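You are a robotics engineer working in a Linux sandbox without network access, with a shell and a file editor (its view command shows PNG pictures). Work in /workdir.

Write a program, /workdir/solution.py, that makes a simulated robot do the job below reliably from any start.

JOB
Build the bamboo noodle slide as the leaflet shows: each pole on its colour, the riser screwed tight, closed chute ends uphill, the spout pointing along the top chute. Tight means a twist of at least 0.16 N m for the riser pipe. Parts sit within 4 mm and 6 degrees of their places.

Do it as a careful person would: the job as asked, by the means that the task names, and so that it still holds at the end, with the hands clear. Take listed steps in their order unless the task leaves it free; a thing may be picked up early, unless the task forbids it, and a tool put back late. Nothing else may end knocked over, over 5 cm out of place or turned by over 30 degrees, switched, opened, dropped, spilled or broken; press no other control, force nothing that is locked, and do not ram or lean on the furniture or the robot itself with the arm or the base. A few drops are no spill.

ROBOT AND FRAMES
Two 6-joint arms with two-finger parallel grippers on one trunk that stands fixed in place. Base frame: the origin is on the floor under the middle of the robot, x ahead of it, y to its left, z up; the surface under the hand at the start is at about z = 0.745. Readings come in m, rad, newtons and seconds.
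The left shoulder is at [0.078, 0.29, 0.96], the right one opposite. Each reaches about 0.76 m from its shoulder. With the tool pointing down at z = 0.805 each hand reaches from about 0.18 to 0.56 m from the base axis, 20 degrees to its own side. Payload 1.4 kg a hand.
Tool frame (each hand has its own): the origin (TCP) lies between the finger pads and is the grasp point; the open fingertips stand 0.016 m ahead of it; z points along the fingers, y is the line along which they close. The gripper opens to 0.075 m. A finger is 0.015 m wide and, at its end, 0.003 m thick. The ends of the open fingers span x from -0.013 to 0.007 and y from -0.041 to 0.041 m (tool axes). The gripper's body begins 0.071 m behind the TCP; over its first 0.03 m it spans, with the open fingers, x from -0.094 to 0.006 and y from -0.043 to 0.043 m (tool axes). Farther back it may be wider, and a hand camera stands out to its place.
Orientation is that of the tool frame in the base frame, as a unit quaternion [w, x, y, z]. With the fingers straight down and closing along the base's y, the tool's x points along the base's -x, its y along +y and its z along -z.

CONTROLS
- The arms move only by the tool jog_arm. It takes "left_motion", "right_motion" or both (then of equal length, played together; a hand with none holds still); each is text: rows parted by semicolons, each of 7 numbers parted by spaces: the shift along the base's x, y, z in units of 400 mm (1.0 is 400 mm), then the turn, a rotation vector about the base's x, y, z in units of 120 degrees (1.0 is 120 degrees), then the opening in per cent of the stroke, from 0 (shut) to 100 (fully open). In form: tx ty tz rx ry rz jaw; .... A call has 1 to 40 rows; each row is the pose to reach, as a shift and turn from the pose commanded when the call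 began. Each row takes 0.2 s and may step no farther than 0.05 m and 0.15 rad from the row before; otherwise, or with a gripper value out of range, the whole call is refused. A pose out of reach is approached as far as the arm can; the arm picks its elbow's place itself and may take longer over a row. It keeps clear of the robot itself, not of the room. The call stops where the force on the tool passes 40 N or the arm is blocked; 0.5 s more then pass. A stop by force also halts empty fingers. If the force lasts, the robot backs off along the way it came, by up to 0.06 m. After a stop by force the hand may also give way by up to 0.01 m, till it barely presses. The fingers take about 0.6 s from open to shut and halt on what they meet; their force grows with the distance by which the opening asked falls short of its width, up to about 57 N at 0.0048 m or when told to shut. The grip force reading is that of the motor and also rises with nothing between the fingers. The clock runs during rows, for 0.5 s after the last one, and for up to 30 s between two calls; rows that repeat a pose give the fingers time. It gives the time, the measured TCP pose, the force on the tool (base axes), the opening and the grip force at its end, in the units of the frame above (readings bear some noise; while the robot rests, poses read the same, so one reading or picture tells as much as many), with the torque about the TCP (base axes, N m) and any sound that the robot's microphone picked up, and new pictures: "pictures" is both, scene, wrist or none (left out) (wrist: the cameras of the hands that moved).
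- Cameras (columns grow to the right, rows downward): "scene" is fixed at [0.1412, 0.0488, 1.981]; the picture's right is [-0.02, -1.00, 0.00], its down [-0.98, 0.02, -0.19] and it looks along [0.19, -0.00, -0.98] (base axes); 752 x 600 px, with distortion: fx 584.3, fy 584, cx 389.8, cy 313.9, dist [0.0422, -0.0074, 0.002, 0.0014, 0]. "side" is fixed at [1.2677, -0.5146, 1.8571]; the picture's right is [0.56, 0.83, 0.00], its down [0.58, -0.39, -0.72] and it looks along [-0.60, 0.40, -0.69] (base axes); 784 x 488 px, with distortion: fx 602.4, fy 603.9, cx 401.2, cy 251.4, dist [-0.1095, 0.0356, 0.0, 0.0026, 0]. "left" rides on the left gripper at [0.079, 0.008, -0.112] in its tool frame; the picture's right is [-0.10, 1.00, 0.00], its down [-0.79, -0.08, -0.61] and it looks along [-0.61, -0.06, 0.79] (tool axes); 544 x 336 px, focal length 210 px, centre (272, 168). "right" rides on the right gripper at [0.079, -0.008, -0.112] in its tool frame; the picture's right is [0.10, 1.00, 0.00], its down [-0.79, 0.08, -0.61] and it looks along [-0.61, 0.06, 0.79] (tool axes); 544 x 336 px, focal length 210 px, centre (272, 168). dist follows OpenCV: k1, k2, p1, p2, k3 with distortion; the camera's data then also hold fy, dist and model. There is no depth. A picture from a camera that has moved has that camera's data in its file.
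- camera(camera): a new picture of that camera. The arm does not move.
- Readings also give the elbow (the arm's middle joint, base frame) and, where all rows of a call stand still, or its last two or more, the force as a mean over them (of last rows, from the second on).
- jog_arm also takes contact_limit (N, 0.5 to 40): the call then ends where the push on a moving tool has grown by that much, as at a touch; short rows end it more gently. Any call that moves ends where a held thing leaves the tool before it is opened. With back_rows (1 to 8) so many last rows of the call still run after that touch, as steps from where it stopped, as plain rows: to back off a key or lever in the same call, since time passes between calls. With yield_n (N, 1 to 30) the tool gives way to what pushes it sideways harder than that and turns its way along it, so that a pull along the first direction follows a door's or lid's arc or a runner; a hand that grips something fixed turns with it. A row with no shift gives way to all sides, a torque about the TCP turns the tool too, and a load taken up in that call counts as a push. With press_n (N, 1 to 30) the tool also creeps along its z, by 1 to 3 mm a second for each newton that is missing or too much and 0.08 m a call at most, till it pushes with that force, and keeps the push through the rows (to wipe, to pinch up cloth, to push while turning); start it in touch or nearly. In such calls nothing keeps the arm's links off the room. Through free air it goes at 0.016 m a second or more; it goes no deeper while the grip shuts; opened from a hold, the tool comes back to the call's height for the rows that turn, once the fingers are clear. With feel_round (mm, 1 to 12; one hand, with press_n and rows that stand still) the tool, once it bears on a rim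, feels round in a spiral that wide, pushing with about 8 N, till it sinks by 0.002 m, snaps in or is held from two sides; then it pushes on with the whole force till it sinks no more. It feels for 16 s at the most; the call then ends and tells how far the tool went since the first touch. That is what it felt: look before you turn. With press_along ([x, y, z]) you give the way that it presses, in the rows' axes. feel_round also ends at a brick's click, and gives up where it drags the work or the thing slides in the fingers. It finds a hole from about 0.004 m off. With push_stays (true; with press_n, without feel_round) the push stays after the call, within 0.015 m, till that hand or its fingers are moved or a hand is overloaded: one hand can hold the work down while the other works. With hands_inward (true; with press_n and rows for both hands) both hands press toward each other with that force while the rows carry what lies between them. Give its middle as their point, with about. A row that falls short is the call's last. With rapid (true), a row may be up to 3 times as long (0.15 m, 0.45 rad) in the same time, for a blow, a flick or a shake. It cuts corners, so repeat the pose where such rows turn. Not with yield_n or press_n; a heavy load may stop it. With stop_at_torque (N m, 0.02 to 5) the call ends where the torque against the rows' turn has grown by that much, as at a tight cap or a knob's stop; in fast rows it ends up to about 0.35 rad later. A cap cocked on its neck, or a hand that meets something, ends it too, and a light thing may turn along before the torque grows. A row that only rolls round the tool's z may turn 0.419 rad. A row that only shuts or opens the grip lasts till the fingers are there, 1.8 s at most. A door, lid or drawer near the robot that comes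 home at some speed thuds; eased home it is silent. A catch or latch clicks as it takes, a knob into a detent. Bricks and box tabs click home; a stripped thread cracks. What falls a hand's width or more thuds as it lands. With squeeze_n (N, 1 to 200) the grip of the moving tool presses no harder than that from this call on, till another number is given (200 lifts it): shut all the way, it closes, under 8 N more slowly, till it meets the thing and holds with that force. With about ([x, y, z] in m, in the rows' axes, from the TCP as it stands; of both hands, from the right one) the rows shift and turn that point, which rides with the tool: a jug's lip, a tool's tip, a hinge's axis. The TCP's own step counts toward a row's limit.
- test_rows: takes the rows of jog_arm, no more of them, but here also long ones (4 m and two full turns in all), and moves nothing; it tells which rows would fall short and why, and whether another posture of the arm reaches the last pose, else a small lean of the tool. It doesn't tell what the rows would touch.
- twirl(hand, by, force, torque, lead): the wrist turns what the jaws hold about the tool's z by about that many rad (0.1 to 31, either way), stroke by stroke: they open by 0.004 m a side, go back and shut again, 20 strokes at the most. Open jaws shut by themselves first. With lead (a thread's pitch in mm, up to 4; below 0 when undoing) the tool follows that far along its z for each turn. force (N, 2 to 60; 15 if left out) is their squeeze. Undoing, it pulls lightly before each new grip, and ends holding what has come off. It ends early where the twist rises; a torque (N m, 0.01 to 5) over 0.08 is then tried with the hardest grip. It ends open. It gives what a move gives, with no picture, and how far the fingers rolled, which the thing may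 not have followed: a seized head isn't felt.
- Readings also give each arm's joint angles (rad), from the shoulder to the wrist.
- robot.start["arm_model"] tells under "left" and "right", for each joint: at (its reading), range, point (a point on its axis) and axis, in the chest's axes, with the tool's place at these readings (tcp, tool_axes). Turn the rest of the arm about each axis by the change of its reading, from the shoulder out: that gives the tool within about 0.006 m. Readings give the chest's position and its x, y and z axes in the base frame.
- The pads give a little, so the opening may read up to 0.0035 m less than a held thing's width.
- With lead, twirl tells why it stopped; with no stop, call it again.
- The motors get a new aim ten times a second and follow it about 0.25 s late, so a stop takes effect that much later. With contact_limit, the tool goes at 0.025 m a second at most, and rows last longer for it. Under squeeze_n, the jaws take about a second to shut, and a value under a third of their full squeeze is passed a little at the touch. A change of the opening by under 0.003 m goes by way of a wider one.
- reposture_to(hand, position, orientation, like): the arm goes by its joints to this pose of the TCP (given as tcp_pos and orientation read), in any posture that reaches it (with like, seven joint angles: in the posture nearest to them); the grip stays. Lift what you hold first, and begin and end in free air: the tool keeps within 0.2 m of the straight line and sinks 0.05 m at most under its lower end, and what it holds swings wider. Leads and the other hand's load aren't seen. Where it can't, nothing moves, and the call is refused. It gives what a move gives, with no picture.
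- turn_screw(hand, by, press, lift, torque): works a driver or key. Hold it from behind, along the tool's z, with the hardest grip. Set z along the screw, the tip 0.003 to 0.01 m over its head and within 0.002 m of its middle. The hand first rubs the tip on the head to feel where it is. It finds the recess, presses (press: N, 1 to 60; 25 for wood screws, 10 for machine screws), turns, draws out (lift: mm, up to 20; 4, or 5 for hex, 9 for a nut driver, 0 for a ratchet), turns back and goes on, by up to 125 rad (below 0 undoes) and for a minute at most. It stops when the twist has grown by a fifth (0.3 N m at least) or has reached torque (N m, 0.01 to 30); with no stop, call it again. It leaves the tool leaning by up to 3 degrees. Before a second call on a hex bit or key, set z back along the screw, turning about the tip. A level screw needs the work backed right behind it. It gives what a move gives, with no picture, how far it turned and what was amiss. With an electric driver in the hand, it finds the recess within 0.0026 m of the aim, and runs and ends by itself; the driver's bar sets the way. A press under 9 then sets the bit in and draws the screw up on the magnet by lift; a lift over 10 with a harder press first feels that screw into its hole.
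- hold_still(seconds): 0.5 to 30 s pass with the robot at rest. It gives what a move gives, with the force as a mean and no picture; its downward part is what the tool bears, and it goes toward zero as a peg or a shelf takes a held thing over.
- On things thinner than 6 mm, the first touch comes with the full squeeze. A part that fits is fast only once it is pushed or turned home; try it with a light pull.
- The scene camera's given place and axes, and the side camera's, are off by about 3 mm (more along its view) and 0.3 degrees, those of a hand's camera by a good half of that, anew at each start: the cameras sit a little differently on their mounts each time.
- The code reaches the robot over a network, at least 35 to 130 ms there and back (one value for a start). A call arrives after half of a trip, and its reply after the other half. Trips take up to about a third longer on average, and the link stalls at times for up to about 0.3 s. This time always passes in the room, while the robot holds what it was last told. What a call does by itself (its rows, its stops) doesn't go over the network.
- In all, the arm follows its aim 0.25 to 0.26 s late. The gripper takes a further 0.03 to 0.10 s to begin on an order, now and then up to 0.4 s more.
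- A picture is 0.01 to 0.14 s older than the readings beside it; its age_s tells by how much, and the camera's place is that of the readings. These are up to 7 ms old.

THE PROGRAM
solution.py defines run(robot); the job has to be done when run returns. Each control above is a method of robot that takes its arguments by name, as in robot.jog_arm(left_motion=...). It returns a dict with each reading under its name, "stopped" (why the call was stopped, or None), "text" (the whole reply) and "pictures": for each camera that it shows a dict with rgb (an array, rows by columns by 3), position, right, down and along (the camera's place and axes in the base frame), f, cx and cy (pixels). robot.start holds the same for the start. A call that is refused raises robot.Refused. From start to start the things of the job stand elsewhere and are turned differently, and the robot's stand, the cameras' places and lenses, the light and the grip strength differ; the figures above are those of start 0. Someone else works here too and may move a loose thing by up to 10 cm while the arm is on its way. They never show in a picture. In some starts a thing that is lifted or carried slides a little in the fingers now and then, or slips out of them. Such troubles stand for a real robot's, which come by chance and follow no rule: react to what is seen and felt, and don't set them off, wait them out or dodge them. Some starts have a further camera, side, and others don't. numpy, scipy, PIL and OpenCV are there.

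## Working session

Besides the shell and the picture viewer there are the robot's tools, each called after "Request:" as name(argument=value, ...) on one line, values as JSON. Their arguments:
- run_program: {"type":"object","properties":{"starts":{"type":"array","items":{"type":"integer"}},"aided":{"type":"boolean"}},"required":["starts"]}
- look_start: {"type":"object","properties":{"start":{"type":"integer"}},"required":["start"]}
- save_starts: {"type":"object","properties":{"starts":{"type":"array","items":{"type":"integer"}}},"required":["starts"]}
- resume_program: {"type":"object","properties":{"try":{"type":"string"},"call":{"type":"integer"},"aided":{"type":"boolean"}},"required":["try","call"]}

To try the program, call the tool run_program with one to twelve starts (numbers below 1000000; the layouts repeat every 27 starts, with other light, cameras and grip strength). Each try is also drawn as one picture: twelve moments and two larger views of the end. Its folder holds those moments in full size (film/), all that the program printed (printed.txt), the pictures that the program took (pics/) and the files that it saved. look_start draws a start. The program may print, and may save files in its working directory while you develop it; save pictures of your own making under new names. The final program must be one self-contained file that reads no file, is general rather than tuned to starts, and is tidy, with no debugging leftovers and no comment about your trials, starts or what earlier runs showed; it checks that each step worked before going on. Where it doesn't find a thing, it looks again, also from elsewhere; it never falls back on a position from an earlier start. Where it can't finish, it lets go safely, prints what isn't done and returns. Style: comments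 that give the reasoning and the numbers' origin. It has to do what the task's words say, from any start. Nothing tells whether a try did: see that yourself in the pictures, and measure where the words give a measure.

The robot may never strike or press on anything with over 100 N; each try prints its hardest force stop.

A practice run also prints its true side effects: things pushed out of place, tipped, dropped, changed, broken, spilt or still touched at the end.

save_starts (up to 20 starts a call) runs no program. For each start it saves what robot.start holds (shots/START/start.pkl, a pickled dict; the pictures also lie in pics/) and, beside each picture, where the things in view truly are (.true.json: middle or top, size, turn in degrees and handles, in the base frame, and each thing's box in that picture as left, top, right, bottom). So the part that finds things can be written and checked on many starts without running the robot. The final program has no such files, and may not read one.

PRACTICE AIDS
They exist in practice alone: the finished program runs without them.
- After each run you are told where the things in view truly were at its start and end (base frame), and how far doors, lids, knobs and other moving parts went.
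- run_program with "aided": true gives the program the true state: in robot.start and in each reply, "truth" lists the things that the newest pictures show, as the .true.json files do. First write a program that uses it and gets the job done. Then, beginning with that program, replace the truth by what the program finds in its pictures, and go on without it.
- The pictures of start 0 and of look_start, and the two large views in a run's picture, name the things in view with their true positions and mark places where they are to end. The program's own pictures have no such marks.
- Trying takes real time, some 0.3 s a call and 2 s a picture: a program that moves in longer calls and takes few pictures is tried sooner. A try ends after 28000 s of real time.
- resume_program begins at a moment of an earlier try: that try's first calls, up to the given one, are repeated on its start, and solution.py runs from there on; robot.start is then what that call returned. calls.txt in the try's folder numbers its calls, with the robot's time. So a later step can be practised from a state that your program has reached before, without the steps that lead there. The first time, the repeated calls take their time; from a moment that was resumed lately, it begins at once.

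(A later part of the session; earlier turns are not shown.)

```bash
cd /workdir; cat m/60_plan.py
```

```text
# ---------------------------------------------------------------------------------------- planning

FURNITURE = [block(*SHELF), drum(0.045, 0.8, 2.0, -0.01),
             drum(0.06, 0.8, 1.0, 0.06, 0.3), drum(0.06, 0.8, 1.0, 0.06, -0.3),
             # Other people's work stands beyond these lines.
             block((0.15, 0.78, 0.6), (2, 2, 1.05)), block((0.15, -2, 0.6), (2, -0.7, 1.05))]
FAR = 0.04                                    # larger gaps are not told apart
JOINT_REACH = np.array([0.5, 0.5, 0.45, 0.3, 0.22, 0.14])     # rough lever of each joint


def gaps(solids, points, radii):
    """Gap between each ball and the nearest solid; points is (..., balls, 3)."""
    P, r = points.reshape(-1, 3), np.broadcast_to(radii, points.shape[:-1]).ravel()
    gap = np.full(len(P), FAR)
    if not len(P):
        return gap.reshape(points.shape[:-1])
    lo, hi = (P - r[:, None] - FAR).T.copy(), (P + r[:, None] + FAR).T.copy()
    least, most = lo.min(1), hi.max(1)
    for T, half, corner, pad in solids:
        extent = np.abs(T[:3, :3]) @ half + pad
        a, b = T[:3, 3] - extent, T[:3, 3] + extent
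        if (a > most).any() or (b < least).any():
            continue
        k = np.flatnonzero((lo[2] < b[2]) & (lo[1] < b[1]) & (hi[1] > a[1]) & (lo[0] < b[0]) & (hi[0] > a[0]))
        d = np.abs((P[k] - T[:3, 3]) @ T[:3, :3]) - half + [corner, corner, 0]
        flat = np.hypot(*np.maximum(d[:, :2], 0).T) + np.minimum(d[:, :2].max(1), 0) - corner
        full = np.hypot(np.maximum(flat, 0), np.maximum(d[:, 2], 0)) + np.minimum(np.maximum(flat, d[:, 2]), 0)
        gap[k] = np.minimum(gap[k], full - pad - r[k])
    return gap.reshape(points.shape[:-1])


def placed(solids, T):
    return [s._replace(T=T @ s.T) for s in solids]


def capsule(a, b, r):
    return Solid(along(a, b), np.array([0, 0, math.dist(a, b) / 2]), 0.0, r)


def arm_solids(arm, q, opening):
    frames = arm.links(q)
    solids = [s for link, a, b, r in RODS + [UPPER_ARM] for s in placed([capsule(a, b, r)], frames[link])]
    hand = [block((-0.094, -0.048, -0.098), (0.007, 0.048, -0.066))]
    for (z0, back, thick), (z1, _, _) in zip(FINGER, FINGER[1:]):
        hand += [block((back, y, z0), (0.007, y + thick, z1)) for y in (opening / 2, -opening / 2 - thick)]
    return solids + placed(hand, frames[6])


ARM_BALLS = [(link, beads(a, b, r)) for link, a, b, r in RODS if link < 6]
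FINGER_COUNT = 2 * len(FINGER_BALLS)


class Room:
    """What one arm has to keep off."""

    def __init__(self, world, arm, but=(), extra=(), alone=False):
        self.arm, other = arm, world.other(arm)
        bodies = [b for b in world.known(but) if b.parent is not arm and not (alone and b.parent is other)]
        self.solids = FURNITURE + [s for b in bodies for s in placed(b.kind.solids, b.pose())] + list(extra)
        if not alone:
            self.solids += arm_solids(other, other.q, other.width)
        self.opaque = list(self.solids)
        # As long as things are missing, the room that they may take up is shunned.
        if world.leaflet.T is None or world.rack.T is None:
            self.solids.append(block((0.55 if world.rack.T is not None else 0.39, -1, 0.6), (2, 1, 1.03)))
        if world.surveying:
            self.solids.append(block((0.15, -1, 0.6), (2, 1, 0.8 if world.board.T is not None else 0.87)))

    def gap(self, q, opening, load=None):
        """Least gap at each posture. The load is given as balls in the tool frame.

        The fingertips are placed more exactly than the rest, which therefore counts as fatter."""
        frames = self.arm.links(q)
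        balls = hand_balls(0.0)
        balls[FINGER_COUNT:, 3] += 0.003
        part = np.zeros(len(balls))
        part[:FINGER_COUNT] = np.sign(balls[:FINGER_COUNT, 1]) / 2
        if load is not None:
            balls, part = np.vstack([balls, load]), np.r_[part, np.zeros(len(load))]
        tool = frames[..., 6, :, :]
        points = apply(tool, balls[:, :3]) + tool[..., None, :3, 1] * (np.asarray(opening)[..., None] * part)[..., None]
        upper = apply(inv(frames[..., 1, :, :]), points)
        upper[..., 2] -= upper[..., 2].clip(0, 0.264)
        own = (norm(upper) - balls[:, 3] - UPPER_ARM[3]).min(-1)
        points = np.concatenate([points] + [apply(frames[..., k, :, :], b[:, :3]) for k, b in ARM_BALLS], -2)
        radii = np.concatenate([balls[:, 3]] + [b[:, 3] + 0.005 for _, b in ARM_BALLS])
        # Heights are known best of all, so for the fingertips a gap to the bench counts threefold.
        over = points[..., 2] - radii - TABLE_Z
        over[..., :FINGER_COUNT] *= 3
        return np.minimum(np.minimum(gaps(self.solids, points, radii), over).min(-1), own)


def load_balls(arm):
    if arm.load is None:
        return None
    balls = arm.load.kind.balls
    return np.c_[apply(arm.load.T, balls[:, :3]), balls[:, 3]]


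def span(a, b):
    return norm((b - a) * JOINT_REACH)


def route(room, start, goal, opening, load=None):
    """Postures between which the arm can move straight by its joints, or None.

    Where the straight way is barred, a tree of free moves is grown from each end until they meet."""
    arm, ends, rng = room.arm, np.array([start, goal]), np.random.default_rng(0)
    at_ends, widening = room.gap(ends, opening, load), 0.08

    def free_part(a, b):
        """The postures from a toward b, as far as they are free, and whether that is all the way."""
        q = np.linspace(a, b, int(span(a, b) / 0.012) + 2)[1:]
        # 18 mm are kept for the arm's lag, and less only next to an end that has less.
        wanted = np.minimum(0.018, (at_ends - 0.002 + widening * span(q[:, None], ends)).min(1))
        # Over the shoulder's own axis the first joint would be left to chance.
        wrist = apply(inv(arm.shoulder @ turn(2, q[:, 0])) @ arm.chain(q)[:, 4], np.zeros(3))
        n = np.cumprod((room.gap(q, opening, load) > wanted) & (wrist[:, 0] > 0.06)).sum()
        return q[:n], n == len(q)

    def grow(tree, target):
        stem = tree[span(np.array([branch[-1] for branch in tree]), target).argmin()]
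        q, reached = free_part(stem[-1], target)
        tree += [stem + [node] for node in q[::-5][::-1]]
        return reached and tree[-1]

    def somewhere(size):
        q = start + rng.uniform(-0.5, 1.5, 6 if rng.random() < 0.5 else 1).clip(0, 1) * (goal - start)
        lifted, ok = arm.solve(shift(*size * (unit(rng.normal(size=3)) + 0.6 * UP)) @ arm.links(q)[6])
        q = lifted if ok and rng.random() < 0.5 else q + rng.normal(size=6) * size * [2, 2, 2, 3, 2, 2]
        return q.clip(np.maximum(LOWEST, [-9, -9, 0.5, -9, -9, -9]) + 0.1, HIGHEST - 0.1)

    if free_part(start, goal)[1]:
        return ends
    trees = [[start]], [[goal]]
    for k in range(1200):
        if k % 200 == 0:
            # Most ways lead over the things, so each tree gets a trunk that rises straight up. The way
            # out of a pocket stays narrow for a while, so each round asks less of it than the last.
            for tree, end in zip(trees, ends):
                trunk, ok = arm.solve(shift(z=np.arange(1, 8) * 0.04) @ arm.links(end)[6])
                widening = 0.08 / (1 + k / 200)
                for q in trunk[ok]:
                    grow(tree, q)
        grow(trees[k % 2], somewhere(rng.uniform(0.02, min(0.1 + k / 400, 0.35))))
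        met = grow(trees[1 - k % 2], trees[k % 2][-1][-1])
        if met:
            break
    else:
        return None
    way = trees[0][-1] + trees[1][-1][-2::-1]
    for _ in range(40):
        i, j = np.sort(rng.integers(len(way) - 1, size=2))
        a, b = (way[n] + rng.random() * (way[n + 1] - way[n]) for n in (i, j))
        if i < j and free_part(a, b)[1]:
            way[i + 1:j + 1] = a, b
    short, i = [start], 0
    while i < len(way) - 1:
        i = next(j for j in range(len(way) - 1, i, -1) if j == i + 1 or free_part(way[i], way[j])[1])
        short.append(way[i])
    return np.array(short)


def strain(arm, q):
    """Cost of a posture near a joint's stop or with the elbow nearly straight."""
    return np.maximum(0.3 - arm.slack(q), 0) * 3 + np.maximum(0.9 - q[..., 2], 0) * 2


def crowding(gap):
    return np.where(gap > 0.002, 0.004 / np.maximum(gap, 0.002) - 0.1, np.inf)


RISE, BACK_OFF = 0.04, 0.055

# A grip put to use at a site: the tool's pose is the site's, times copy, times the grip's own.
# The open hand comes from the offset way_in; slide is the part's way out from under the shelf.
# "before" is the same grip at the site that the part comes from.
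Hold = namedtuple("Hold", "cost arm grip copy way_in slide before", defaults=[None] * 4)


def way_from_under(solids, kind, T):
    """The level move that gets a part out from under the shelf and keeps best off other things."""
    points = apply(T, kind.shape.points)
    under = points[(np.abs(points[:, 1]) < SHELF[1][1] + 0.01) & (points[:, 2] < SHELF[0][2] + 0.003)]
    need = SHELF[1][0] + 0.016 - under[:, 0].min(initial=1)
    if need < 0.01:
        return np.zeros(3)
    ways = need * np.c_[np.ones(9), np.linspace(-1.2, 1.2, 9), np.zeros(9)]
    balls = apply(T, kind.balls[:, :3]) + ways[:, None, None] * np.array([0.5, 1])[:, None, None]
    free = gaps(solids, balls, kind.balls[:, 3]).min((1, 2))
    return ways[np.argmax(np.minimum(free, 0.012) - 0.1 * norm(ways))]


def holds(world, part, site, offers, taking=False, held=False):
    """Those of the offered holds that work at the site, with its cost added, the cheapest first.

    Taking and putting down are the same path, run both ways: the open hand comes in or leaves
    along its own z or upright, and the closed hand lifts or lowers the part upright."""
    kind, T, found = part.kind, site.pose(), []
    copy_, skew = grid(np.arange(len(kind.copies)), kind.skews if taking and T[2, 2] > 0.9 else [0.0])
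    copies, own = kind.copies[copy_] @ turn(2, skew), placed(kind.solids, T)
    top = apply(T, kind.shape.points)[:, 2].max()
    body = hand_balls(0.0)[FINGER_COUNT:]
    # A grip that is yet to be made needs some room for the way that it turns out.
    spare = not held
    # The strainer is gripped just over the tub's rim, so the tub that it is in must not count against it.
    harmless = [part] + [world.tub] * (world.tub.T is not None and math.dist(world.tub.middle(), T[:3, 3]) < 0.02)
    for arm in world.arms:
        mine = [hold for hold in offers if hold.arm is arm]
        if not mine:
            continue
        tools = T @ copies[:, None] @ np.array([hold.grip.T for hold in mine])
        q, ok = arm.solve(tools, 0.02 + 0.05 * spare)
        if spare:
            ok[ok] = gaps(own, apply(tools[ok], body[:, :3]), body[:, 3]).min(-1) > 0.008
        if not ok.any():
            continue
        (c, g), q = np.nonzero(ok), q[ok]
        room = Room(world, arm, harmless, alone=True)
        opening = np.minimum(np.array([hold.grip.opening for hold in mine])[g] + 0.06 * np.abs(skew[c]), STROKE)
        allowance = 0.002 * (not spare)
        gap = room.gap(q, opening) + allowance
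        if taking:
            # The shutting fingers must not catch a neighbour along with the part.
            gap[room.gap(q, np.array([hold.grip.width for hold in mine])[g]) < -0.001] = -1
        c, g, q, opening, gap = (a[gap > 0.002] for a in (c, g, q, opening, gap))
        if not len(c):
            continue
        tool = tools[c, g]

        def sweep(steps):
            postures, fine = arm.solve(shift(*np.moveaxis(np.array(steps), -1, 0)) @ tool, 0.015 + 0.035 * spare)
            return np.where(fine.all(0), room.gap(postures, opening).min(0) + allowance, -1), postures[-1]

        ways = np.array([-BACK_OFF * tool[:, :3, 2], np.tile(BACK_OFF * UP, (len(tool), 1))])
        free = np.array([sweep([way * share for share in (0.3, 0.65, 1)])[0] for way in ways])
        # Upright, the fingers only get clear of the part if they hold it near its top.
        free[1, (tool[:, 2, 3] < top - 0.035) | (np.abs(tool[:, 2, 1]) > 0.1) | (skew[c] != 0)] = -1
        way_in = ways[(free[1] > free[0] + 0.002) * 1, np.arange(len(tool))]
        slide = way_from_under(room.solids[1:], kind, T) if taking else np.zeros(3)
        lifted, high = sweep([[slide + share * RISE * UP] for share in (0.0 if slide.any() else 0.5, 1)])
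        # Where the way on upward is barred, the hand is in a pocket that may have no way out.
        pocket = crowding(room.gap(arm.solve(shift(*slide + 2.2 * RISE * UP) @ tool)[0], opening))
        cost = (np.array([hold.cost for hold in mine])[g] + crowding(np.min([gap, free.max(0), lifted], 0))
                + np.minimum(pocket, 0.5) + np.maximum(strain(arm, q), strain(arm, high)) + 2.5 * np.abs(skew[c]))
        order = np.argsort(cost)[:np.isfinite(cost).sum()]
        for k in order[np.unique(g[order], return_index=True)[1]]:
            grip = mine[g[k]].grip._replace(opening=opening[k])
            found.append(Hold(cost[k], arm, grip, copies[c[k]], way_in[k], slide, mine[g[k]]))
    return sorted(found, key=lambda hold: hold.cost)


def level_under(world, xy, but=()):
    """Height of the surface that a thing at these places would rest on."""
    z = np.full(len(xy), TABLE_Z)
    for body in (world.board, world.rack):
        if body.T is not None and body not in but:
            plate = body.kind.solids[0]
            local = apply(inv(body.pose() @ plate.T), np.c_[xy, z])
            z[(np.abs(local[:, :2]) < plate.half[:2]).all(1)] = (body.pose() @ plate.T)[2, 3] + plate.half[2]
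    return z


def stations(world, part, rests, rng, shunned=()):
    """Free places on the bench or the board at which a part can be set down to be gripped anew."""
    kind, (x, y) = part.kind, world.board.T[:2, 3]
    plates = (world.board, world.rack)
    solids = [s for b in world.known([part]) for s in placed(b.kind.solids[b in plates:], b.pose())] + list(shunned)
    # The bench is sure to reach this far around the board.
    lo, hi = np.array([max(x - 0.125, SHELF[1][0] + 0.01), y - 0.46]), np.array([x + 0.3, y + 0.5])
    for _ in range(8000):
        T = shift(*rng.uniform(lo, hi)) @ turn(2, rng.uniform(-PI, PI)) @ rests[rng.integers(len(rests))]
        balls, r = apply(T, kind.balls[:, :3]), kind.balls[:, 3:]
        rim = np.vstack([balls[:, :2] + (r + 0.006) * way for way in ((1, 0), (-1, 0), (0, 1), (0, -1))])
        level = level_under(world, rim)
        if np.ptp(level) == 0 and (rim > lo).all() and (rim < hi).all():
            column = balls + UP * (level[0] + np.array([0, 0.03, 0.06]))[:, None, None]
            if gaps(solids, column, r[:, 0]).min() > 0.015:
                yield Site(None, shift(z=level[0]) @ T)


# One transfer of a part: the hold is the one at the site, and its "before" the one to take it with.
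Move = namedtuple("Move", "cost part site hold")
REGRIP = 1.2                                   # what setting a part down and taking it again costs


def lies_over(world, part):
    """A thing that lies on or over this part, so that lifting would drive the two into each other."""
    balls = apply(part.pose(), part.kind.balls[:, :3]) + UP * np.linspace(0, RISE + 0.01, 6)[:, None, None]
    for other in world.known([part]):
        gap = gaps(placed(other.kind.solids, other.pose()), balls, part.kind.balls[:, 3]).min(1)
        if gap.min() < min(gap[0], 0) - 0.005:
            return other
    return None


def all_offers(world, part, rng, whim=0.0):
    return [Hold(grip.cost + whim * rng.random(), arm, grip) for arm in world.arms for grip in part.kind.grips]


def ways_to_take(world, part, offers):
    return [] if lies_over(world, part) else holds(world, part, Site(None, part.pose()), offers, taking=True)


def steady_rests(kind):
    """The tallest pipes would not stand safely on their own."""
    return [rest for rest in kind.rests if kind.shape.middle[2] < 0.1 or rest[2, 2] < 0.5]


def set_aside(world, part, taken, rng, held=False):
    """The cheapest move of the part, with one of these holds, to any free place; or None."""
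    rests = steady_rests(part.kind)
    for some in (rests[:1], rests) if taken else ():
        moves = [Move(hold.cost, part, site, hold) for site in islice(stations(world, part, some, rng), 150)
                 for hold in holds(world, part, site, taken, held=held)[:1]]
        if moves:
            return min(moves, key=lambda move: move.cost)
    return None


def dig_out(world, part, rng):
    """The first move toward getting a part into the open: its own, or one of what hinders it most."""
    tried = []

    def ways_without(others):
        poses = [other.T for other in others]
        for other in others:
            other.T = None
        count = len(ways_to_take(world, part, offers))
        for other, T in zip(others, poses):
            other.T = T
        return count

    def relief(other):
        return ways_without([other]) - math.dist(other.middle(), part.middle()) + 0.1 * (other in world.chutes.values())

    while part not in tried and part.kind.balls is not None:
        tried.append(part)
        offers = all_offers(world, part, rng)
        move = set_aside(world, part, ways_to_take(world, part, offers), rng)
        near = [b for b in world.known(tried + [world.riser, part.parent]) if b.kind.balls is not None
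                and math.dist(b.middle()[:2], part.middle()[:2]) < 0.1 + b.kind.shape.radius]
        # Nothing is taken down for a part that could not be gripped in the open either.
        if move or not near or not ways_without(near):
            return move
        part = lies_over(world, part) or max(near, key=relief)
    return None


def next_move(world, part, goal, rng, whim=0.0, direct=True, regrip=True):
    """The first transfer on the cheapest way to the goal, or None. Whim varies a second try."""
    offers, held = all_offers(world, part, rng, whim), part.parent in world.arms
    if held:
        taken = [Hold(0.0, part.parent, part.parent.grip._replace(T=inv(part.T)))]
    else:
        taken = ways_to_take(world, part, offers)

    def moves_to(site, then=0.0):
        return [Move(hold.cost + then, part, site, hold) for hold in holds(world, part, site, taken, held=held)[:1]]

    moves = moves_to(goal) if direct else []
    if not regrip or not taken or (moves and moves[0].cost < taken[0].cost + REGRIP + held):
        return moves[0] if moves else None
    onward, steady = holds(world, part, goal, offers), steady_rests(part.kind)
    # Each round allows for one more change of grip.
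    for rests in (steady[:1], steady, steady):
        further = {}
        for k, site in enumerate(islice(stations(world, part, rests, rng), 300)):
            for up in holds(world, part, site, onward)[:1]:
                moves += moves_to(site, REGRIP + up.cost)
                for hold in [] if moves else holds(world, part, site, offers):
                    cost = min(hold.cost + REGRIP + up.cost, further.get(id(hold.before), Hold(np.inf, None, None)).cost)
                    further[id(hold.before)] = hold.before._replace(cost=cost)
            if moves and min(move.cost for move in moves) < taken[0].cost + REGRIP + 0.8 + k / 40:
                break
        if moves:
            break
        onward = onward + list(further.values())
    if held and not moves:
        return set_aside(world, part, taken, rng, held)
    return min(moves, key=lambda move: move.cost, default=None)
```

```bash
cd /workdir; cat m/72_lookout.py m/75_hands.py
```

```text
# ----------------------------------------------------------------------------------------- looking

def tally(body, views):
    """Edge points of the body that the pictures confirm, and those that they ought to show."""
    return np.sum([view.seen.get(body, (0, 0)) for view in views], 0)


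class Lookout(Rig):
    """Finds the things and keeps track of them."""

    def confirm(self, body, views, slack):
        """Whether the pictures show the body where it is believed, or else within the slack of that."""
        hits, count = tally(body, views)
        if hits >= 0.55 * count:
            T = slipped(self.world, body, views, slack)
            if T is None:
                return True
            say('slipped', body.name, untwist(inv(body.pose()) @ T))
        else:
            found = refit(self.world, body, views, slack)
            say('refit', body.name, hits, count, found[1:], untwist(inv(body.pose()) @ found.T))
            if found.edges < max(0.55, hits / count + 0.1):
                return hits >= 0.4 * count
            T = found.T
        body.put(body.parent, body.kind.like(T, body.pose()), slack / 50)
        for view in views:
            self.world.observe(view)
        return True

    def overview(self):
        for arm in self.world.arms:
            self.park(arm)
        return self.look(*self.fixed)

    def peer(self, target, **how):
        """A close picture of the point by the nearer hand, or else by the other."""
        for arm in sorted(self.world.arms, key=lambda arm: math.dist(arm.shoulder[:3, 3], target)):
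            self.park(self.world.other(arm))
            views = self.glance(arm, target, **how)
            if views:
                break
        return views

    def survey(self):
        """Finds the things from above, then looks at them from close by, which also trues the arms."""
        world = self.world
        left, right = world.arms
        for arm in world.arms:
            self.park(arm)
        if not find(world, world.board, [self.shoot(name) for name in self.fixed], area=((0.2, -0.25), (0.55, 0.4))):
            self.hunt(world.board)
        find_all(world, self.look(*self.fixed))
        if world.rack.T is None:
            self.hunt(world.rack)
        views = self.look(*self.fixed)
        board, rack = world.board.pose(), world.rack.pose()
        for arm, targets in ((left, apply(board, [(0, 0.1, 0.02), (0.05, 0.4, 0.02), (0.22, 0.25, 0.02), (0.2, 0, 0.02)])),
                             (right, [apply(board, (0, -0.1, 0.02)),
                                      *apply(rack, [(-0.2, 0, 0.04), (0, -0.14, 0.03), (0.11, 0, 0.03), (0.05, 0.14, 0.03)])])):
            for target in targets:
                views += self.glance(arm, target, far=0.4)
            self.park(arm)
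        find_all(world, views)
        world.surveying = False
        say('missing', [b.name for b in world.things if b.T is None])

    def follow(self, plate, views):
        """Searches for the board or the rack with all that stands on it. Tells whether it has moved."""
        was, plate.T = plate.T, None
        found = search(self.world, plate, views, area=around(was[:3, 3]), yaws=(heading(was) - 0.6, heading(was) + 0.6))
        plate.T = was
        if not convincing(found) or math.dist(found.T[:3, 3], was[:3, 3]) < 0.008:
            return False
        say('follow', plate.name, untwist(inv(was) @ found.T), found[1:])
        plate.lay(found.T, 0.005, 0.02)
        self.look(*self.fixed)
        return True

    def check_board(self, views):
        """All ways lead round the board, so nothing moves on while its place is in doubt."""
        board = self.world.board
        if self.confirm(board, views, board.lying(0.008, 0.03)):
            return
        if self.follow(board, views + self.look(*self.fixed)):
            raise Trouble("the board has moved")
        hits, count = tally(board, self.views)
        if hits < 0.2 * count:
            raise Halt("the board is not where it was")

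    def locate(self, part, views, area):
        """Searches the area for a part that may have fallen, and makes sure of it from close by."""
        world, middle = self.world, part.kind.shape.middle
        guess, part.lost_at = search_fallen(world, part, views, area), None
        if not convincing(guess, 0.25):
            return False
        at = apply(guess.T, middle)
        close = self.peer(at) + self.peer(at)
        found = search_fallen(world, part, views[-4:] + close, around(at, 0.06))
        mark(world, 'locate')
        say('locate', part.name, at, len(close), found[1:], found.T is not None and (apply(found.T, middle), found.T[:3, 2]))
        if convincing(found, 0.5):
            part.lay(found.T, 0.003, 0.03)
            part.loosen(part.own(spread(0, 0, 0.001, 0.02, 0.02, 0), shift(*part.middle())))
            part.ends_seen = 0.0
            self.look(*[view.camera.name for view in close[-1:]], *self.fixed)
        return part.T is not None

    def relocate(self, body, views):
        """Searches for a thing that the pictures do not show in its place."""
        world, plates = self.world, (self.world.board, self.world.rack)
        if body.root() in plates and (self.follow(body.root(), views + self.look(*self.fixed)) or body in plates):
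            return
        views, site = views + self.overview(), body.site
        for rider in world.known():
            if rider.parent is body:
                rider.put(None, rider.pose(), rider.lying(0.005, 0.05))
                rider.site = None
        body.lose()
        if self.locate(body, views, around(body.lost_at)) and site and site.support.T is not None:
            # It may turn out to be in its site after all.
            if norm(site.miss(body)[:2, 3]) < 0.005 and abs(site.miss(body)[2, 3]) < max(site.depth, 0.01):
                body.put(site.support, body.kind.like(body.pose(), site.pose()), 9 * spread([0.0005] * 3, [0.008] * 3))
                body.site = site

    def hunt(self, part):
        """Searches for a missing part: from above, then by hand, first where nothing could be seen."""
        world, views = self.world, self.overview()
        cells = np.c_[tuple(grid(*(np.arange(a + 0.03, b, 0.03) for a, b in zip(*BENCH_AREA))))]
        cells = np.c_[cells, level_under(world, cells) + 0.015]
        centre = cells.mean(0) if world.board.T is None else world.board.T[:3, 3]
        want, fresh, area = np.exp(-(norm(cells - centre) / 0.45) ** 4), views, BENCH_AREA
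        if world.leaflet.T is not None:
            behind = apply(inv(world.leaflet.T), cells)
            want[(behind[:, 0] > 0) & (np.abs(behind[:, 1]) < 0.23)] = 0
        near = norm(cells[:, None] - cells) < 0.05
        for _ in range(14):
            if fresh and (find(world, part, fresh) or (part.kind.balls is not None and self.locate(part, fresh, area))):
                return
            for view in fresh:
                P = apply(inv(view.T), cells)
                want[view.shows(P) & (world.rays(view, world.scenery()).at(view.pixels(P))[0] > P[:, 2] - 0.01)] *= 0.2
            k = np.argmax(near @ want)
            want[near[k]] *= 0.3
            fresh, area = self.peer(cells[k], far=0.4), around(cells[k], 0.2)
            say('hunt', part.name, cells[k], len(fresh))
        raise Trouble("the %s is not found" % part.name)

    def examine(self, body):
        """Looks at a thing from close by, and searches for it if it is not there."""
        body.loosen(body.wobble())
        views = self.peer(body.middle(), near=0.16, through=[body])
        say('examine', body.name, tally(body, views))
        if views and not self.confirm(body, views, body.lying(0.012, 0.15) + 25 * body.wobble()):
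            self.relocate(body, views)

    def inspect(self):
        """Looks from above whether all is still where it was."""
        views = self.overview()
        low = []  #dev
        for body in self.world.known():
            hits, count = tally(body, views)
            if body in (self.world.board, self.world.rack) and hits < 0.4 * count and self.follow(body, views):
                return self.inspect()
            low += ['%s %d/%d' % (body.name, hits, count)] * bool(hits < 0.5 * count)  #dev
            if count > 20 and hits < 0.25 * count and body is not self.world.leaflet:
                self.examine(body)
        say('inspect', low)
        for part in self.world.things:
            if part.lost_at is not None:
                self.locate(part, views, around(part.lost_at, 0.2))
        for chute in self.world.chutes.values():
            for view in views if chute.T is not None and chute.ends_seen < 4 else []:
                orient(self.world, chute, view)

    def check_chutes(self):
        """Looks at the ends of the loose chutes from close by till it is clear which chute is which,
        and which of its ends is the closed one."""
        world, views = self.world, list(self.views)
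        loose = [c for c in world.chutes.values() if c.T is not None and c.site is None]
        ends = sorted((apply(c.pose(), c.kind.balls[end, :3]) for c in loose for end in (0, -1)), key=lambda end: end[0])
        for end in ends * 2:
            lead, loose = sort_chutes(world, views), [c for c in world.chutes.values() if c.T is not None and c.site is None]
            say('chutes', lead, [c.ends_seen for c in loose])
            if lead > 30 and all(chute.ends_seen > 1.5 for chute in loose):
                return
            for view in self.peer(end, through=loose):
                views.append(view)
                for chute in loose:
                    orient(world, chute, view)
# ---------------------------------------------------------------------------------------- handling

class Hands(Lookout):
    """Takes parts and puts them down."""

    def check_load(self, arm, *others):
        """Looks how the part lies in the fingers now; it can slide along the pads at any time."""
        part = arm.load
        slack = part.own(spread(0.009, 0.001, 0.009, 0.06, 0.15, 0.03), arm.pose())
        part.loosen(slack / 64)
        views = self.look(arm.name, *others)
        say('load', part.name, untwist(part.T @ arm.grip.T), tally(part, views), arm.width)
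        return tally(part, views)[1] < 60 or self.confirm(part, views, slack)

    def rise(self, arm):
        """Lifts the hand by RISE, and by the centimetre that it sags where it can reach that."""
        extra = 0.012 * arm.solve(shift(z=RISE + 0.012) @ arm.pose(), 0.02)[1]
        self.glide(arm, shift(z=RISE + extra) @ arm.pose())

    def reach_for(self, part, hold):
        """Brings the open fingers round the part. Gives the pose that the tool should have there."""
        arm, grip, planned = hold.arm, hold.grip, part.pose()

        def tool():
            return part.pose() @ hold.copy @ grip.T

        arm.opening = grip.opening
        self.travel(arm, arm.solve(shift(*hold.way_in) @ tool())[0])
        part.loosen(part.lying(0.0015, 0.015))
        views = self.look(arm.name)
        say('pregrasp', part.name, tally(part, views), untwist(inv(planned) @ part.pose()))
        if not self.confirm(part, views, part.lying(0.012, 0.2)):
            self.relocate(part, views)
            raise Trouble("the %s is not where it was" % part.name)
        if norm(apply(part.pose(), part.kind.shape.points) - apply(planned, part.kind.shape.points)).max() > 0.012:
            raise Trouble("the %s has moved" % part.name)
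        # It comes in by stages, each of which makes up for the lag of the one before.
        self.step(arm, shift(*0.55 * hold.way_in) @ tool())
        self.look(arm.name)
        self.step(arm, shift(*0.15 * hold.way_in) @ tool())
        self.settle(arm, tool(), 0.0015)
        say('at', untwist(inv(tool()) @ arm.pose()), arm.force)
        if math.dist(arm.pose()[:3, 3], tool()[:3, 3]) > 0.005:
            self.glide(arm, shift(*hold.way_in) @ arm.pose())
            raise Trouble("the hand does not get to the %s" % part.name)
        return tool()

    def shove(self, body, hold, way):
        """Slides a thing along the bench and lets go of it there."""
        arm, grip = hold.arm, hold.grip
        self.reach_for(body, hold)
        # The tub has 3 mm of headroom under the shelf. Held fast, it would tilt with the hand and wedge.
        self.jaws(arm, grip.width + 0.005 if body is self.world.tub else 0.0, squeeze_n=200)
        start, push, gone = arm.pose(), 0.0, 0.0
        try:
            # The push grows only as long as the thing does not follow.
            while gone < norm(way) - 0.003 and push < 22:
                q = arm.solve(shift(*unit(way) * min(gone + 0.008, norm(way))) @ start)[0]
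                self.ease(arm, q + arm.give(q, push * unit(way)))
                before, gone = gone, (arm.pose() - start)[:3, 3] @ unit(way)
                say(' shove', push, gone, (arm.pose() - start)[:3, 3] * 1e3, rotvec(arm.pose() @ inv(start)) / DEG, arm.force)
                push += 1.5 * (gone < before + 0.002)
        finally:
            self.ease(arm, arm.q)
            self.jaws(arm, grip.opening)
            body.lay(shift(*(arm.pose() - start)[:2, 3]) @ body.pose(), 0.003, 0.02)
            self.glide(arm, shift(*hold.way_in) @ arm.pose())
        views = self.look(arm.name, *self.fixed)
        say('SHOVED', body.name, tally(body, views), body.T[:3, 3], heading(body.T))
        if not self.confirm(body, views, body.lying(0.01, 0.06)):
            self.relocate(body, views)

    def take(self, part, hold):
        arm, grip, lies = hold.arm, hold.grip, self.reach_for(part, hold)
        self.jaws(arm, 0.0, squeeze_n=200)
        say('shut', arm.width, grip.width, arm.force)
        # The pads give by up to 3.5 mm.
        if not -0.005 < arm.width - grip.width < 0.003:
            self.jaws(arm, grip.opening)
            self.glide(arm, shift(*hold.way_in) @ arm.pose())
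            part.loosen(part.lying(0.005, 0.1))
            raise Trouble("the %s does not lie well in the fingers" % part.name)
        # Shutting centres the part and squares it to the pads; along the pads it stays as it was.
        off = untwist(inv(arm.pose()) @ lies) * [1, 0, 1, 0, 1, 0]
        part.put(arm, arm.pose() @ twist(off) @ inv(grip.T), np.zeros((6, 6)))
        part.loosen(part.own(spread(0.0012, 0.0004, 0.0012, 0.03, 0.035, 0.04), arm.pose()))
        arm.load, arm.grip, part.site = part, grip, None
        self.rise(arm)
        self.check_load(arm)

    def watch(self, arm, part, site, extra):
        """Brings this arm's camera to where it best tells how the part stands to its site."""
        world = self.world
        bodies = [part, site.support]
        target = apply(site.pose(), (0, 0, site.depth))
        q = np.vstack([viewpoints(world, arm, target, near, far, 0.03, extra, bodies) for near, far in ((0.13, 0.3), (0.3, 0.5))])[:14]
        A = site.doubt(part) * np.array([1, 1, 0.5, 0.03, 0.03, 0.03 * bool(part.kind.period)])[:, None]
        left = np.array([world.foresee(arm, posture, bodies, A) for posture in q])
        say('watch', len(q), np.sqrt(np.sort(left)[:1]), np.sqrt(np.trace(A @ world.belief.P @ A.T)))
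        return self.travel_to_any(arm, q[np.argsort(left)])

    def put(self, part, site, hold):
        world, arm = self.world, hold.arm
        other = world.other(arm)

        def tool(height):
            return shift(z=height) @ site.pose() @ hold.copy @ inv(part.T)

        q, reached = arm.solve(tool(RISE), 0.01)
        if not reached:
            raise Trouble("the %s lies otherwise in the hand than planned" % part.name)
        self.travel(arm, q)
        eyes = [arm.name]
        if site.support is None:
            self.check_load(arm)
            self.step(arm, tool(0.008))
            self.glide(arm, tool(-0.003), 0.005)
        else:
            site.support.loosen(site.support.wobble())
            self.check_load(arm, *self.fixed)
            self.check_board(self.views)
            self.step(arm, tool(site.depth + 0.013))
            later = [s for T in (tool(0), shift(*hold.way_in) @ tool(0)) for s in arm_solids(arm, arm.solve(T)[0], hold.grip.opening)]
            eyes += [other.name] * self.watch(other, part, site, later)
            self.insert(arm, site, tool, eyes)
        self.release(arm, site, hold.way_in, eyes)

    def insert(self, arm, site, tool, eyes):
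        """Lowers the held part into its site. Pegs and pins find their holes from 2 mm off."""
        part = arm.load
        for _ in range(5):
            if not self.check_load(arm, *eyes[1:]):
                raise Trouble("it cannot be seen how the %s lies in the hand" % part.name)
            self.step(arm, tool(site.depth + 0.008))
            self.look(*eyes)
            # Steps that all lead down keep each joint on one side of its friction.
            for height in (0.0045, 0.002, 0.002, 0.002):
                self.step(arm, tool(site.depth + height))
                say(' step', site.miss(part)[:3, 3] * 1e3)
                if height < 0.003 and norm(site.miss(part)[:2, 3]) < 0.001:
                    break
            A = site.doubt(part)  #dev
            say('hover', site.miss(part)[:2, 2] / DEG, np.sqrt(np.diag(A @ self.world.belief.P @ A.T))[:3] * 1e3)
            # A chute is let go right here. Pressed on its bed, it would slide along with the soft arm.
            if site.depth == 0 and site.miss(part)[2, 3] < 0.0045:
                arm.aimed = arm.q
                return
            self.glide(arm, tool(max(site.depth - 0.011, -0.004)), 0.004)
            say(' first', site.miss(part)[:3, 3] * 1e3, arm.force)
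            if site.miss(part)[2, 3] < site.depth - 0.003:
                if site.threaded:
                    return
                self.glide(arm, tool(-0.006), 0.005)
                self.check_load(arm, *eyes[1:])
                say(' down', site.miss(part)[:3, 3] * 1e3, arm.force)
                if site.miss(part)[2, 3] < max(0.003, site.depth / 3):
                    return
            self.glide(arm, tool(site.depth + 0.013))
            site.support.loosen(site.support.wobble())
        raise Trouble("the %s does not go in" % part.name)

    def release(self, arm, site, way_out, eyes):
        part = arm.load
        # The command goes back to where the hand is, or the hand would jump as it opens.
        self.ease(arm, arm.q)
        at, arm.load = part.kind.like(part.pose(), site.pose()), None
        self.jaws(arm, arm.grip.opening)
        if site.support:
            part.put(site.support, at, spread([0.002] * 3, 0.02, 0.02, 0.03))
            part.site, slack = site, spread([0.006] * 3, 0.06, 0.06, 0.15)
            site.tries, site.tight, site.passed = site.tries + 1, False, False
        else:
            part.lay(levelled(at, site.pose(), part.kind.shape.middle), 0.002, 0.03)
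            slack = part.lying(0.008, 0.2)
        self.glide(arm, shift(*way_out) @ arm.pose())
        views = self.look(*eyes)
        found = self.confirm(part, views, slack)
        m = site.miss(part)  #dev
        say('RESULT', part.name, 'site' if site.support else 'station', m[:3, 3] * 1e3, rotvec(m) / DEG, tally(part, views), found)
        if not found:
            self.relocate(part, views)
            raise Trouble("the %s did not stay where it was put" % part.name)

    def let_go(self, arm):
        """The last resort: lowers the load straight down till it rests on something, and opens."""
        height = apply(arm.load.pose(), arm.load.kind.shape.points)[:, 2].min() - TABLE_Z
        with suppress(Trouble):
            self.glide(arm, shift(z=-height) @ arm.pose(), contact_limit=12)
        if arm.load:
            part, arm.load = arm.load, None
            part.put(None, part.pose(), part.lying(0.01, 0.1))
            self.jaws(arm, arm.grip.opening)
        self.glide(arm, arm.pose() @ shift(z=-BACK_OFF))
```

```bash
cd /workdir; cat m/80_screw.py m/85_build.py m/90_run.py m/55_sites.py
```

```text
# ---------------------------------------------------------------------------------------- screwing

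def widest_sweep(world, axis):
    """The arm and the grip with which the riser can be turned farthest in one go, and the headings
    between which."""
    kind, yaws, body = world.riser.kind, degrees(-170, 170, 5), hand_balls(0.0)[FINGER_COUNT:]
    grips = [g for g in kind.grips if gaps(kind.solids, apply(g.T, body[:, :3]), body[:, 3]).min() > 0.012]
    best = 0, None, None, None
    for arm in world.arms:
        q, ok = arm.solve(axis @ turn(2, yaws)[:, None] @ np.array([g.T for g in grips]), 0.25)
        ok[ok] = Room(world, arm, [world.riser], alone=True).gap(q[ok], grips[0].opening) > 0.015
        for grip, column in zip(grips, ok.T):
            run = max(np.split(np.arange(len(yaws)), np.flatnonzero(np.diff(column)) + 1), key=lambda k: column[k].sum())
            if column[run].sum() > best[0]:
                best = len(run), arm, grip, yaws[run[[-1, 0]]]
    if best[0] < 10:
        raise Trouble("no hand can turn the riser")
    return best[1:]


class Wrench:
    """Screws the riser onto its stud, stroke by stroke, gripping it from the side.

    The pads slip on the cane at about 0.01 N m for each newton of squeeze, so the squeeze limits the
    twist like a torque wrench. The full 57 N would drag the loose board round."""

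    LIGHT, FIRM, FIRMEST = 10, 30, 45
    TIGHT = 0.2                                # the task's 0.16 N m and the error of the mean reading

    def __init__(self, hands, site):
        self.hands, self.world, self.site, self.riser = hands, hands.world, site, hands.world.riser
        self.arm, self.grip, self.sweep = widest_sweep(self.world, shift(z=self.height()) @ site.pose())
        self.other = self.world.other(self.arm)
        say('sweep', self.arm.name, self.grip.T[2, 3], np.arccos(-self.grip.T[2, 2]) / DEG, self.sweep / DEG)

    def height(self):
        return self.site.miss(self.riser)[2, 3]

    def tool(self, yaw, drop=0.0):
        return shift(z=self.height() - drop) @ self.site.pose() @ turn(2, yaw) @ self.grip.T

    def swing(self, to, drop=0.0):
        """Takes the hand round the riser to this heading."""
        arm, shares = self.arm, np.linspace(0, 1, 25)[1:]
        now = heading(inv(self.site.pose()) @ arm.links(arm.aimed)[6] @ inv(self.grip.T))
        q = arm.solve(self.tool(now + shares * (to - now), shares * drop))[0]
        self.hands.jog(arm, paced(arm, np.vstack([arm.aimed, q]), 0.05))

    def stroke(self, stops, squeeze, drop=0.0):
        """Turns clockwise from the first of these headings through the others and gives the torque at
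        each. Without squeeze the jaws stay open, and the torque is the joints' own friction."""
        hands, arm, board, torques = self.hands, self.arm, self.world.board, []
        self.swing(stops[0])
        hands.settle(arm, self.tool(stops[0]), 0.0015)
        if squeeze:
            hands.jaws(arm, 0.0, squeeze_n=squeeze)
            if abs(arm.width - self.grip.width) > 0.004:
                raise Trouble("the riser does not lie well in the fingers")
        for yaw in stops[1:]:
            self.swing(yaw, drop)
            torques.append(arm.moment[2])
        hands.jaws(arm, self.grip.opening)
        self.riser.loosen(spread(0.0002, 0.0002, 0.001, 0.003, 0.003, 0))
        board.loosen(board.wobble())
        views = hands.look(arm.name, self.other.name)
        if not (hands.confirm(board, views, board.lying(0.006, 0.03)) and hands.confirm(self.riser, views, 25 * self.riser.wobble())):
            raise Trouble("the riser is not where it should be")
        say('stroke', squeeze, arm.force, np.round(torques, 2), self.site.miss(self.riser)[:3, 3] * 1e3, board.T[:2, 3], heading(board.T), tally(self.riser, views))
        return np.array(torques)

    def tighten(self):
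        squeeze, friction, turn_per_stroke, heights = self.FIRM, None, np.ptp(self.sweep), []
        # Tightening goes in eight short steps, each of which gives a reading.
        stops = self.sweep.mean() + np.linspace(0.5, -0.5, 9) * min(turn_per_stroke, 80 * DEG)
        # The thread is some 8 mm long, with a pitch of 2 mm: seven turns leave plenty to spare.
        for _ in np.arange(0, 14 * PI, turn_per_stroke):
            self.stroke(self.sweep, self.LIGHT, 0.003)
            heights.append(self.height())
            # Heights can look 3 mm off, so a riser that has stopped sinking is tried as well.
            stalled = len(heights) > 3 and heights[-4] - heights[-1] < 0.0005
            if heights[-1] > (0.005 if stalled else 0.0018):
                continue
            if friction is None:
                friction = self.stroke(stops, 0)
            torque = (self.stroke(stops, squeeze) - friction)[2:].mean()
            say('torque', torque)
            if torque > self.TIGHT:
                # Seated on its flange it stands exactly on the stud's axis.
                self.riser.put(self.site.support, self.site.pose(), spread(0.0002, 0.0002, 0.0004, 0.002, 0.002, 0))
                self.site.tight = True
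                return
            if torque > self.TIGHT / 2:
                squeeze = min(squeeze + 5, self.FIRMEST)
        raise Trouble("the riser does not come tight")

    def screw(self):
        hands, arm, middle = self.hands, self.arm, self.sweep.mean()
        hands.park(self.other)
        arm.opening = self.grip.opening
        hands.travel(arm, arm.solve(self.tool(middle) @ shift(z=-BACK_OFF))[0])
        for back in (BACK_OFF / 2, 0):
            hands.look(arm.name)
            hands.step(arm, self.tool(middle) @ shift(z=-back))
        try:
            swept = [s for q in arm.solve(self.tool(np.linspace(*self.sweep, 9)))[0] for s in arm_solids(arm, q, arm.opening)]
            hands.watch(self.other, self.riser, self.site, swept)
            hands.look(arm.name, self.other.name)
            self.tighten()
        finally:
            hands.jaws(arm, self.grip.opening)
            self.swing(middle)
            hands.glide(arm, arm.pose() @ shift(z=-BACK_OFF))
# ---------------------------------------------------------------------------------------- building

class Builder(Hands):
    """Works through the leaflet, and after each step looks what is left to do."""

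    def __init__(self, robot):
        super().__init__(robot)
        self.steps = leaflet_steps(self.world)
        self.world.steps = self.steps  #dev
        self.rng = np.random.default_rng(0)
        # A fit or a plan that degenerates raises a ValueError; that is a setback like any other.
        self.mishaps = Trouble, robot.Refused, ValueError
        self.goal, self.buried, self.setbacks, self.fumbles = None, None, 0, 0
        self.shoves, self.preparing = 3, 8     # moves still allowed for the board and for staging the spout

    def open_sites(self):
        """What is left of the first step that is not done."""
        for step in self.steps:
            for site, parts in step:
                for part in parts:
                    if site.passed and part.site is site and not site.fits(part):
                        self.examine(part)
                site.passed = any(site.fits(part) for part in parts)
            todo = [(site, parts) for site, parts in step if not site.passed]
            if todo:
                return todo
        return []

    def audit(self):
        """A last close look at the parts that only lie in their places and may have been nudged since."""
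        world = self.world
        for part in (world.strainer, *world.chutes.values(), world.spout):
            if part.site:
                part.loosen(spread(0.0015, 0.0015, 0.0005, 0.01, 0.01, 0.01))
                # It is at its ends that a chute shows whether it has slid.
                for end in (0, -1) if part in world.chutes.values() else ():
                    self.peer(apply(part.pose(), part.kind.balls[end, :3]), through=[part])
                self.examine(part)
                say('audit', part.name, part.site and part.site.miss(part)[:3, 3] * 1e3)
        self.overview()

    def choose(self, todo):
        """The next transfer, and the site that it serves."""
        world, whim = self.world, 0.4 * min(self.setbacks, 4)
        for site, parts in todo:
            free = [p for p in parts if p.site is site] or [p for p in parts if p.site is None]
            if all(p.T is None for p in free):
                self.hunt(free[0])
            if free[0] in world.chutes.values():
                self.check_chutes()
            free = [p for p in free if p.T is not None]
            for regrip in (False, True):
                moves = [m for p in free for m in [next_move(world, p, site, self.rng, whim, regrip=regrip)] if m]
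                best = min(moves, key=lambda move: move.cost, default=None)
                if best and (best.cost < REGRIP or regrip):
                    return best, site
        # It may lie otherwise than believed. If a second look does not help, it is hemmed in.
        if free and self.setbacks % 2:
            self.buried = free[self.rng.integers(len(free))]
        else:
            for part in [p for p in free if p.site is None][:2]:
                self.relocate(part, [])
        raise Trouble("no hand can bring the %s to its place" % parts[0].name)

    def unbury(self):
        """A move that helps to get at the part that is hemmed in, and where that move ends; or None."""
        move = self.buried and self.buried.T is not None and dig_out(self.world, self.buried, self.rng)
        if not move or move.part is self.buried:
            self.buried = None
        return (move, move.site) if move else None

    def prepare(self):
        """A move of the spout to where it can be taken from at the end, and that place; or None.

        The finished slide stands between the arms, so a part has to change sides before it is built."""
        world, (site, (spout,)) = self.world, self.steps[-1][0]
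        if spout.T is None or self.preparing == 0:
            return None
        self.preparing -= 1
        offers, upright = all_offers(world, spout, self.rng), spout.kind.rests[:1]
        busy = [s._replace(pad=0.02) for b in world.known([spout]) for s in placed(b.kind.solids, b.pose())]
        spots = list(islice(stations(world, spout, upright, self.rng, busy), 300))
        with as_built(self.steps[:-1]):
            final = holds(world, spout, site, offers)
            # By then there will be more room in which to change the grip once more.
            later = [up for spot in islice(stations(world, spout, upright, self.rng), 300) for up in holds(world, spout, spot, final)]
            for up in sorted(later, key=lambda up: up.cost)[:1]:
                final += [offer._replace(cost=offer.cost + REGRIP + up.cost) for offer in offers if offer.arm is up.arm]
            ups = [(up.cost, spot) for spot in spots for up in holds(world, spout, spot, final)[:1]]
            for here in holds(world, spout, Site(None, spout.pose()), final)[:1]:
                ups = [(cost, spot) for cost, spot in ups if cost + REGRIP < here.cost]
                self.preparing *= bool(ups)
        ups.sort(key=lambda up: up[0])
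        ways = [(2 * cost + move.cost, move, spot) for k, (cost, spot) in enumerate(ups[:40])
                for move in [next_move(world, spout, spot, self.rng, regrip=k < 2)] if move]
        return min(ways, key=lambda way: way[0])[1:] if ways else None

    def make_room(self):
        """Slides the board away from the robot if the strainer or the red pole's fork would meet the
        shelf. That takes 3 cm at most. Tells whether it did."""
        world, board = self.world, self.world.board
        x = apply(board.pose(), [(*TUB_SEAT, 0), (*PEGS["red"], 0)])[:, 0]
        room = min(x - [0.068, 0.036]) - SHELF[1][0]
        if room > 0.005 or self.shoves == 0:
            return False
        self.shoves -= 1
        for hold in holds(world, board, Site(None, board.pose()), all_offers(world, board, self.rng, 0.4 * self.setbacks))[:1]:
            say('PLAN board', room, hold.arm.name, hold.cost, hold.grip.T[:3, 3], hold.grip.T[:3, 2])
            self.park(world.other(hold.arm))
            self.shove(board, hold, np.array([0.016 - room, 0, 0]))
        return True

    def advance(self):
        """Does one transfer. Tells whether there was anything left to do."""
        world = self.world
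        part = next((arm.load for arm in world.arms if arm.load), None)
        if part is None:
            self.inspect()
            mark(world, 'cycle')
            todo = self.open_sites()
            if not todo:
                self.audit()
                return bool(self.open_sites())
            if self.make_room():
                return True
            if world.riser.site is todo[0][0]:
                Wrench(self, world.riser.site).screw()
                self.setbacks = 0
                return True
            move, self.goal = self.unbury() or self.prepare() or self.choose(todo)
            part, hold = move.part, move.hold.before
            say('PLAN', part.name, hold.arm.name, 'direct' if move.site is self.goal else move.site.local[:3, 3], '%.2f' % move.cost, hold.grip.T[:3, 3], hold.grip.T[:3, 2], hold.grip.width)
            self.park(world.other(hold.arm))
            if hold.slide.any():
                self.shove(part, hold, hold.slide)
                return True
            self.take(part, hold)
            self.fumbles = 0
        else:
            self.check_board(self.look(*self.fixed))
        # The way on is planned afresh for the grip as it has turned out.
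        move = next_move(world, part, self.goal, self.rng, direct=self.fumbles < 2)
        if move is None:
            raise Trouble("there is no place for the %s" % part.name)
        say('then', 'direct' if move.site is self.goal else move.site.local[:3, 3], '%.2f' % move.cost)
        self.fumbles += 1
        self.put(part, move.site, move.hold)
        if move.site.support:
            self.setbacks = 0
        return True

    def build(self):
        # Without mishaps some 25 transfers are needed.
        for _ in range(100):
            try:
                if self.setbacks > 11 or not self.advance():
                    return
            except self.mishaps as trouble:
                say('TROUBLE', trouble)
                note(traceback.format_exc() * (not isinstance(trouble, Trouble)))  #dev
                print(trouble)
                if isinstance(trouble, Halt):
                    return
                self.setbacks += 1

    def finish(self):
        """Sets down what is still held, takes the hands away and tells what is not done."""
        for arm in self.world.arms:
            with suppress(*self.mishaps):
                move = arm.load and next_move(self.world, arm.load, self.goal, self.rng, direct=False)
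                if move:
                    self.put(move.part, move.site, move.hold)
            with suppress(*self.mishaps):
                if arm.load:
                    self.let_go(arm)
                self.park(arm)
        left = [parts[0].name for step in self.steps for site, parts in step if not any(site.fits(p) for p in parts)]
        print("not in place: " + ", ".join(left) if left else "the slide is built")
def run(robot):
    builder = Builder(robot)
    try:
        builder.survey()
        builder.build()
    except builder.mishaps as trouble:
        print(trouble)
    builder.finish()
# ------------------------------------------------------------------------------------------- sites

class Site:
    """Where a part belongs: a pose on a support, and how far it slides down into it. Along the guided
    axes a peg or a fork leaves it no choice."""

    def __init__(self, support, local, depth=0.0, guided=(0, 1), threaded=False):
        self.support, self.local, self.depth, self.guided, self.threaded = support, local, depth, guided, threaded
        self.tries, self.tight, self.passed = 0, False, False

    def pose(self):
        return self.local if self.support is None else self.support.pose() @ self.local

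    def on_board(self):
        """Its pose if all that lies under it were exactly in place."""
        return self.support.site.on_board() @ self.local if self.support.site else self.pose()

    def miss(self, part, frame=None):
        """The part's pose in the site's frame, turned to the nearest of the ways that look alike."""
        return part.kind.like(inv(self.pose() if frame is None else frame) @ part.pose(), np.eye(4))

    def fits(self, part):
        """The task allows 4 mm and 6 degrees. Some of that is kept for errors of sight: less with each
        try, and none once the part has passed. Along a guided axis half of a miss is such an error."""
        if part.site is not self or self.threaded:
            return part.site is self and self.tight
        kept, middle = 0 if self.passed else max(1.2 - 0.2 * self.tries, 0), part.kind.shape.middle
        misses = np.array([self.miss(part), self.miss(part, self.on_board())])
        off = (apply(misses, middle) - middle) * [0.5 if axis in self.guided else 1 for axis in range(3)]
        return norm(off).max() < 0.004 - 0.0015 * kept and norm(rotvec(misses)).max() < (6 - 1.5 * kept) * DEG

    def doubt(self, part):
        """How the state moves the part against the site, as a twist about the part's foot."""
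        J = part.jacobian() - (0 if self.support is None else self.support.jacobian())
        return adjoint(inv(part.pose())) @ J


# The leaflet's chutes in its order: the upper and the lower fork that each lies in, and how far the foot
# of its closed end stands out uphill of the upper one, as measured in the leaflet's plan.
RUNS = {"medium": ("red", "post", 0.0487), "short": ("blue", "white", 0.0358), "long": ("yellow", "black", 0.0539)}


def chute_place(size):
    upper, lower, overhang = RUNS[size]
    a, b = (np.r_[PEGS.get(k, POST), POLE_LONG.get(k, POST_HIGH) + SADDLE_HIGH] for k in (upper, lower))
    slope = math.asin(unit(a - b)[2])
    # It rests on the downhill edge of each saddle, 11 mm from the saddle's middle.
    frame = shift(*a + 0.011 * math.tan(slope) * UP) @ turn(2, math.atan2(*(b - a)[1::-1])) @ turn(1, slope)
    return frame @ shift(CHUTE_LONG[size] / 2 - overhang / math.cos(slope))


@contextmanager
def as_built(steps):
    """Lets the parts of these steps seem to be in their sites for a while."""
    pairs = [(site, parts[k % len(parts)]) for step in steps for k, (site, parts) in enumerate(step)]
    now = [(part.parent, part.T) for _, part in pairs]
    for site, part in pairs:
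        part.parent, part.T = site.support, site.local
    yield
    for (_, part), (parent, T) in zip(pairs, now):
        part.parent, part.T = parent, T


def leaflet_steps(world):
    """The leaflet's steps in order. Each lists its sites, and for each site the parts that fit it."""
    board = world.board
    riser = [(Site(board, shift(*STUD, FLANGE_HIGH), STUD_HIGH - FLANGE_HIGH, threaded=True), [world.riser])]
    # The tall poles stand farthest away and come first, so that no hand has to reach over a near one.
    order = sorted(PEGS, key=POLE_LONG.get, reverse=True)
    ways = {c: turn(2, heading(chute_place(size))) for size, run in RUNS.items() for c in run[:2]}
    poles = [(Site(board, shift(*PEGS[c]), PEG_HIGH), [world.poles[c]]) for c in order]
    forks = [(Site(world.poles[c], shift(z=POLE_LONG[c]) @ ways[c], PIN_HIGH), world.forks) for c in order]
    tub = [(Site(board, shift(*TUB_SEAT), 0.008, ()), [world.tub])]
    # The strainer hangs by its rim. Its cone only comes near the tub's wall on the last 8 mm.
    strainer = [(Site(world.tub, shift(z=TUB_HIGH - STRAINER_HIGH + RIM_THICK), 0.008, ()), [world.strainer])]
    chutes = [[(Site(board, chute_place(size), 0.0, (1,)), [world.chutes[size]])] for size in RUNS]
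    spout = [(Site(world.riser, shift(z=RISER_LONG) @ turn(2, heading(chute_place("long"))), NIPPLE_HIGH), [world.spout])]
    return [riser, poles, forks, tub, strainer, *chutes, spout]
```

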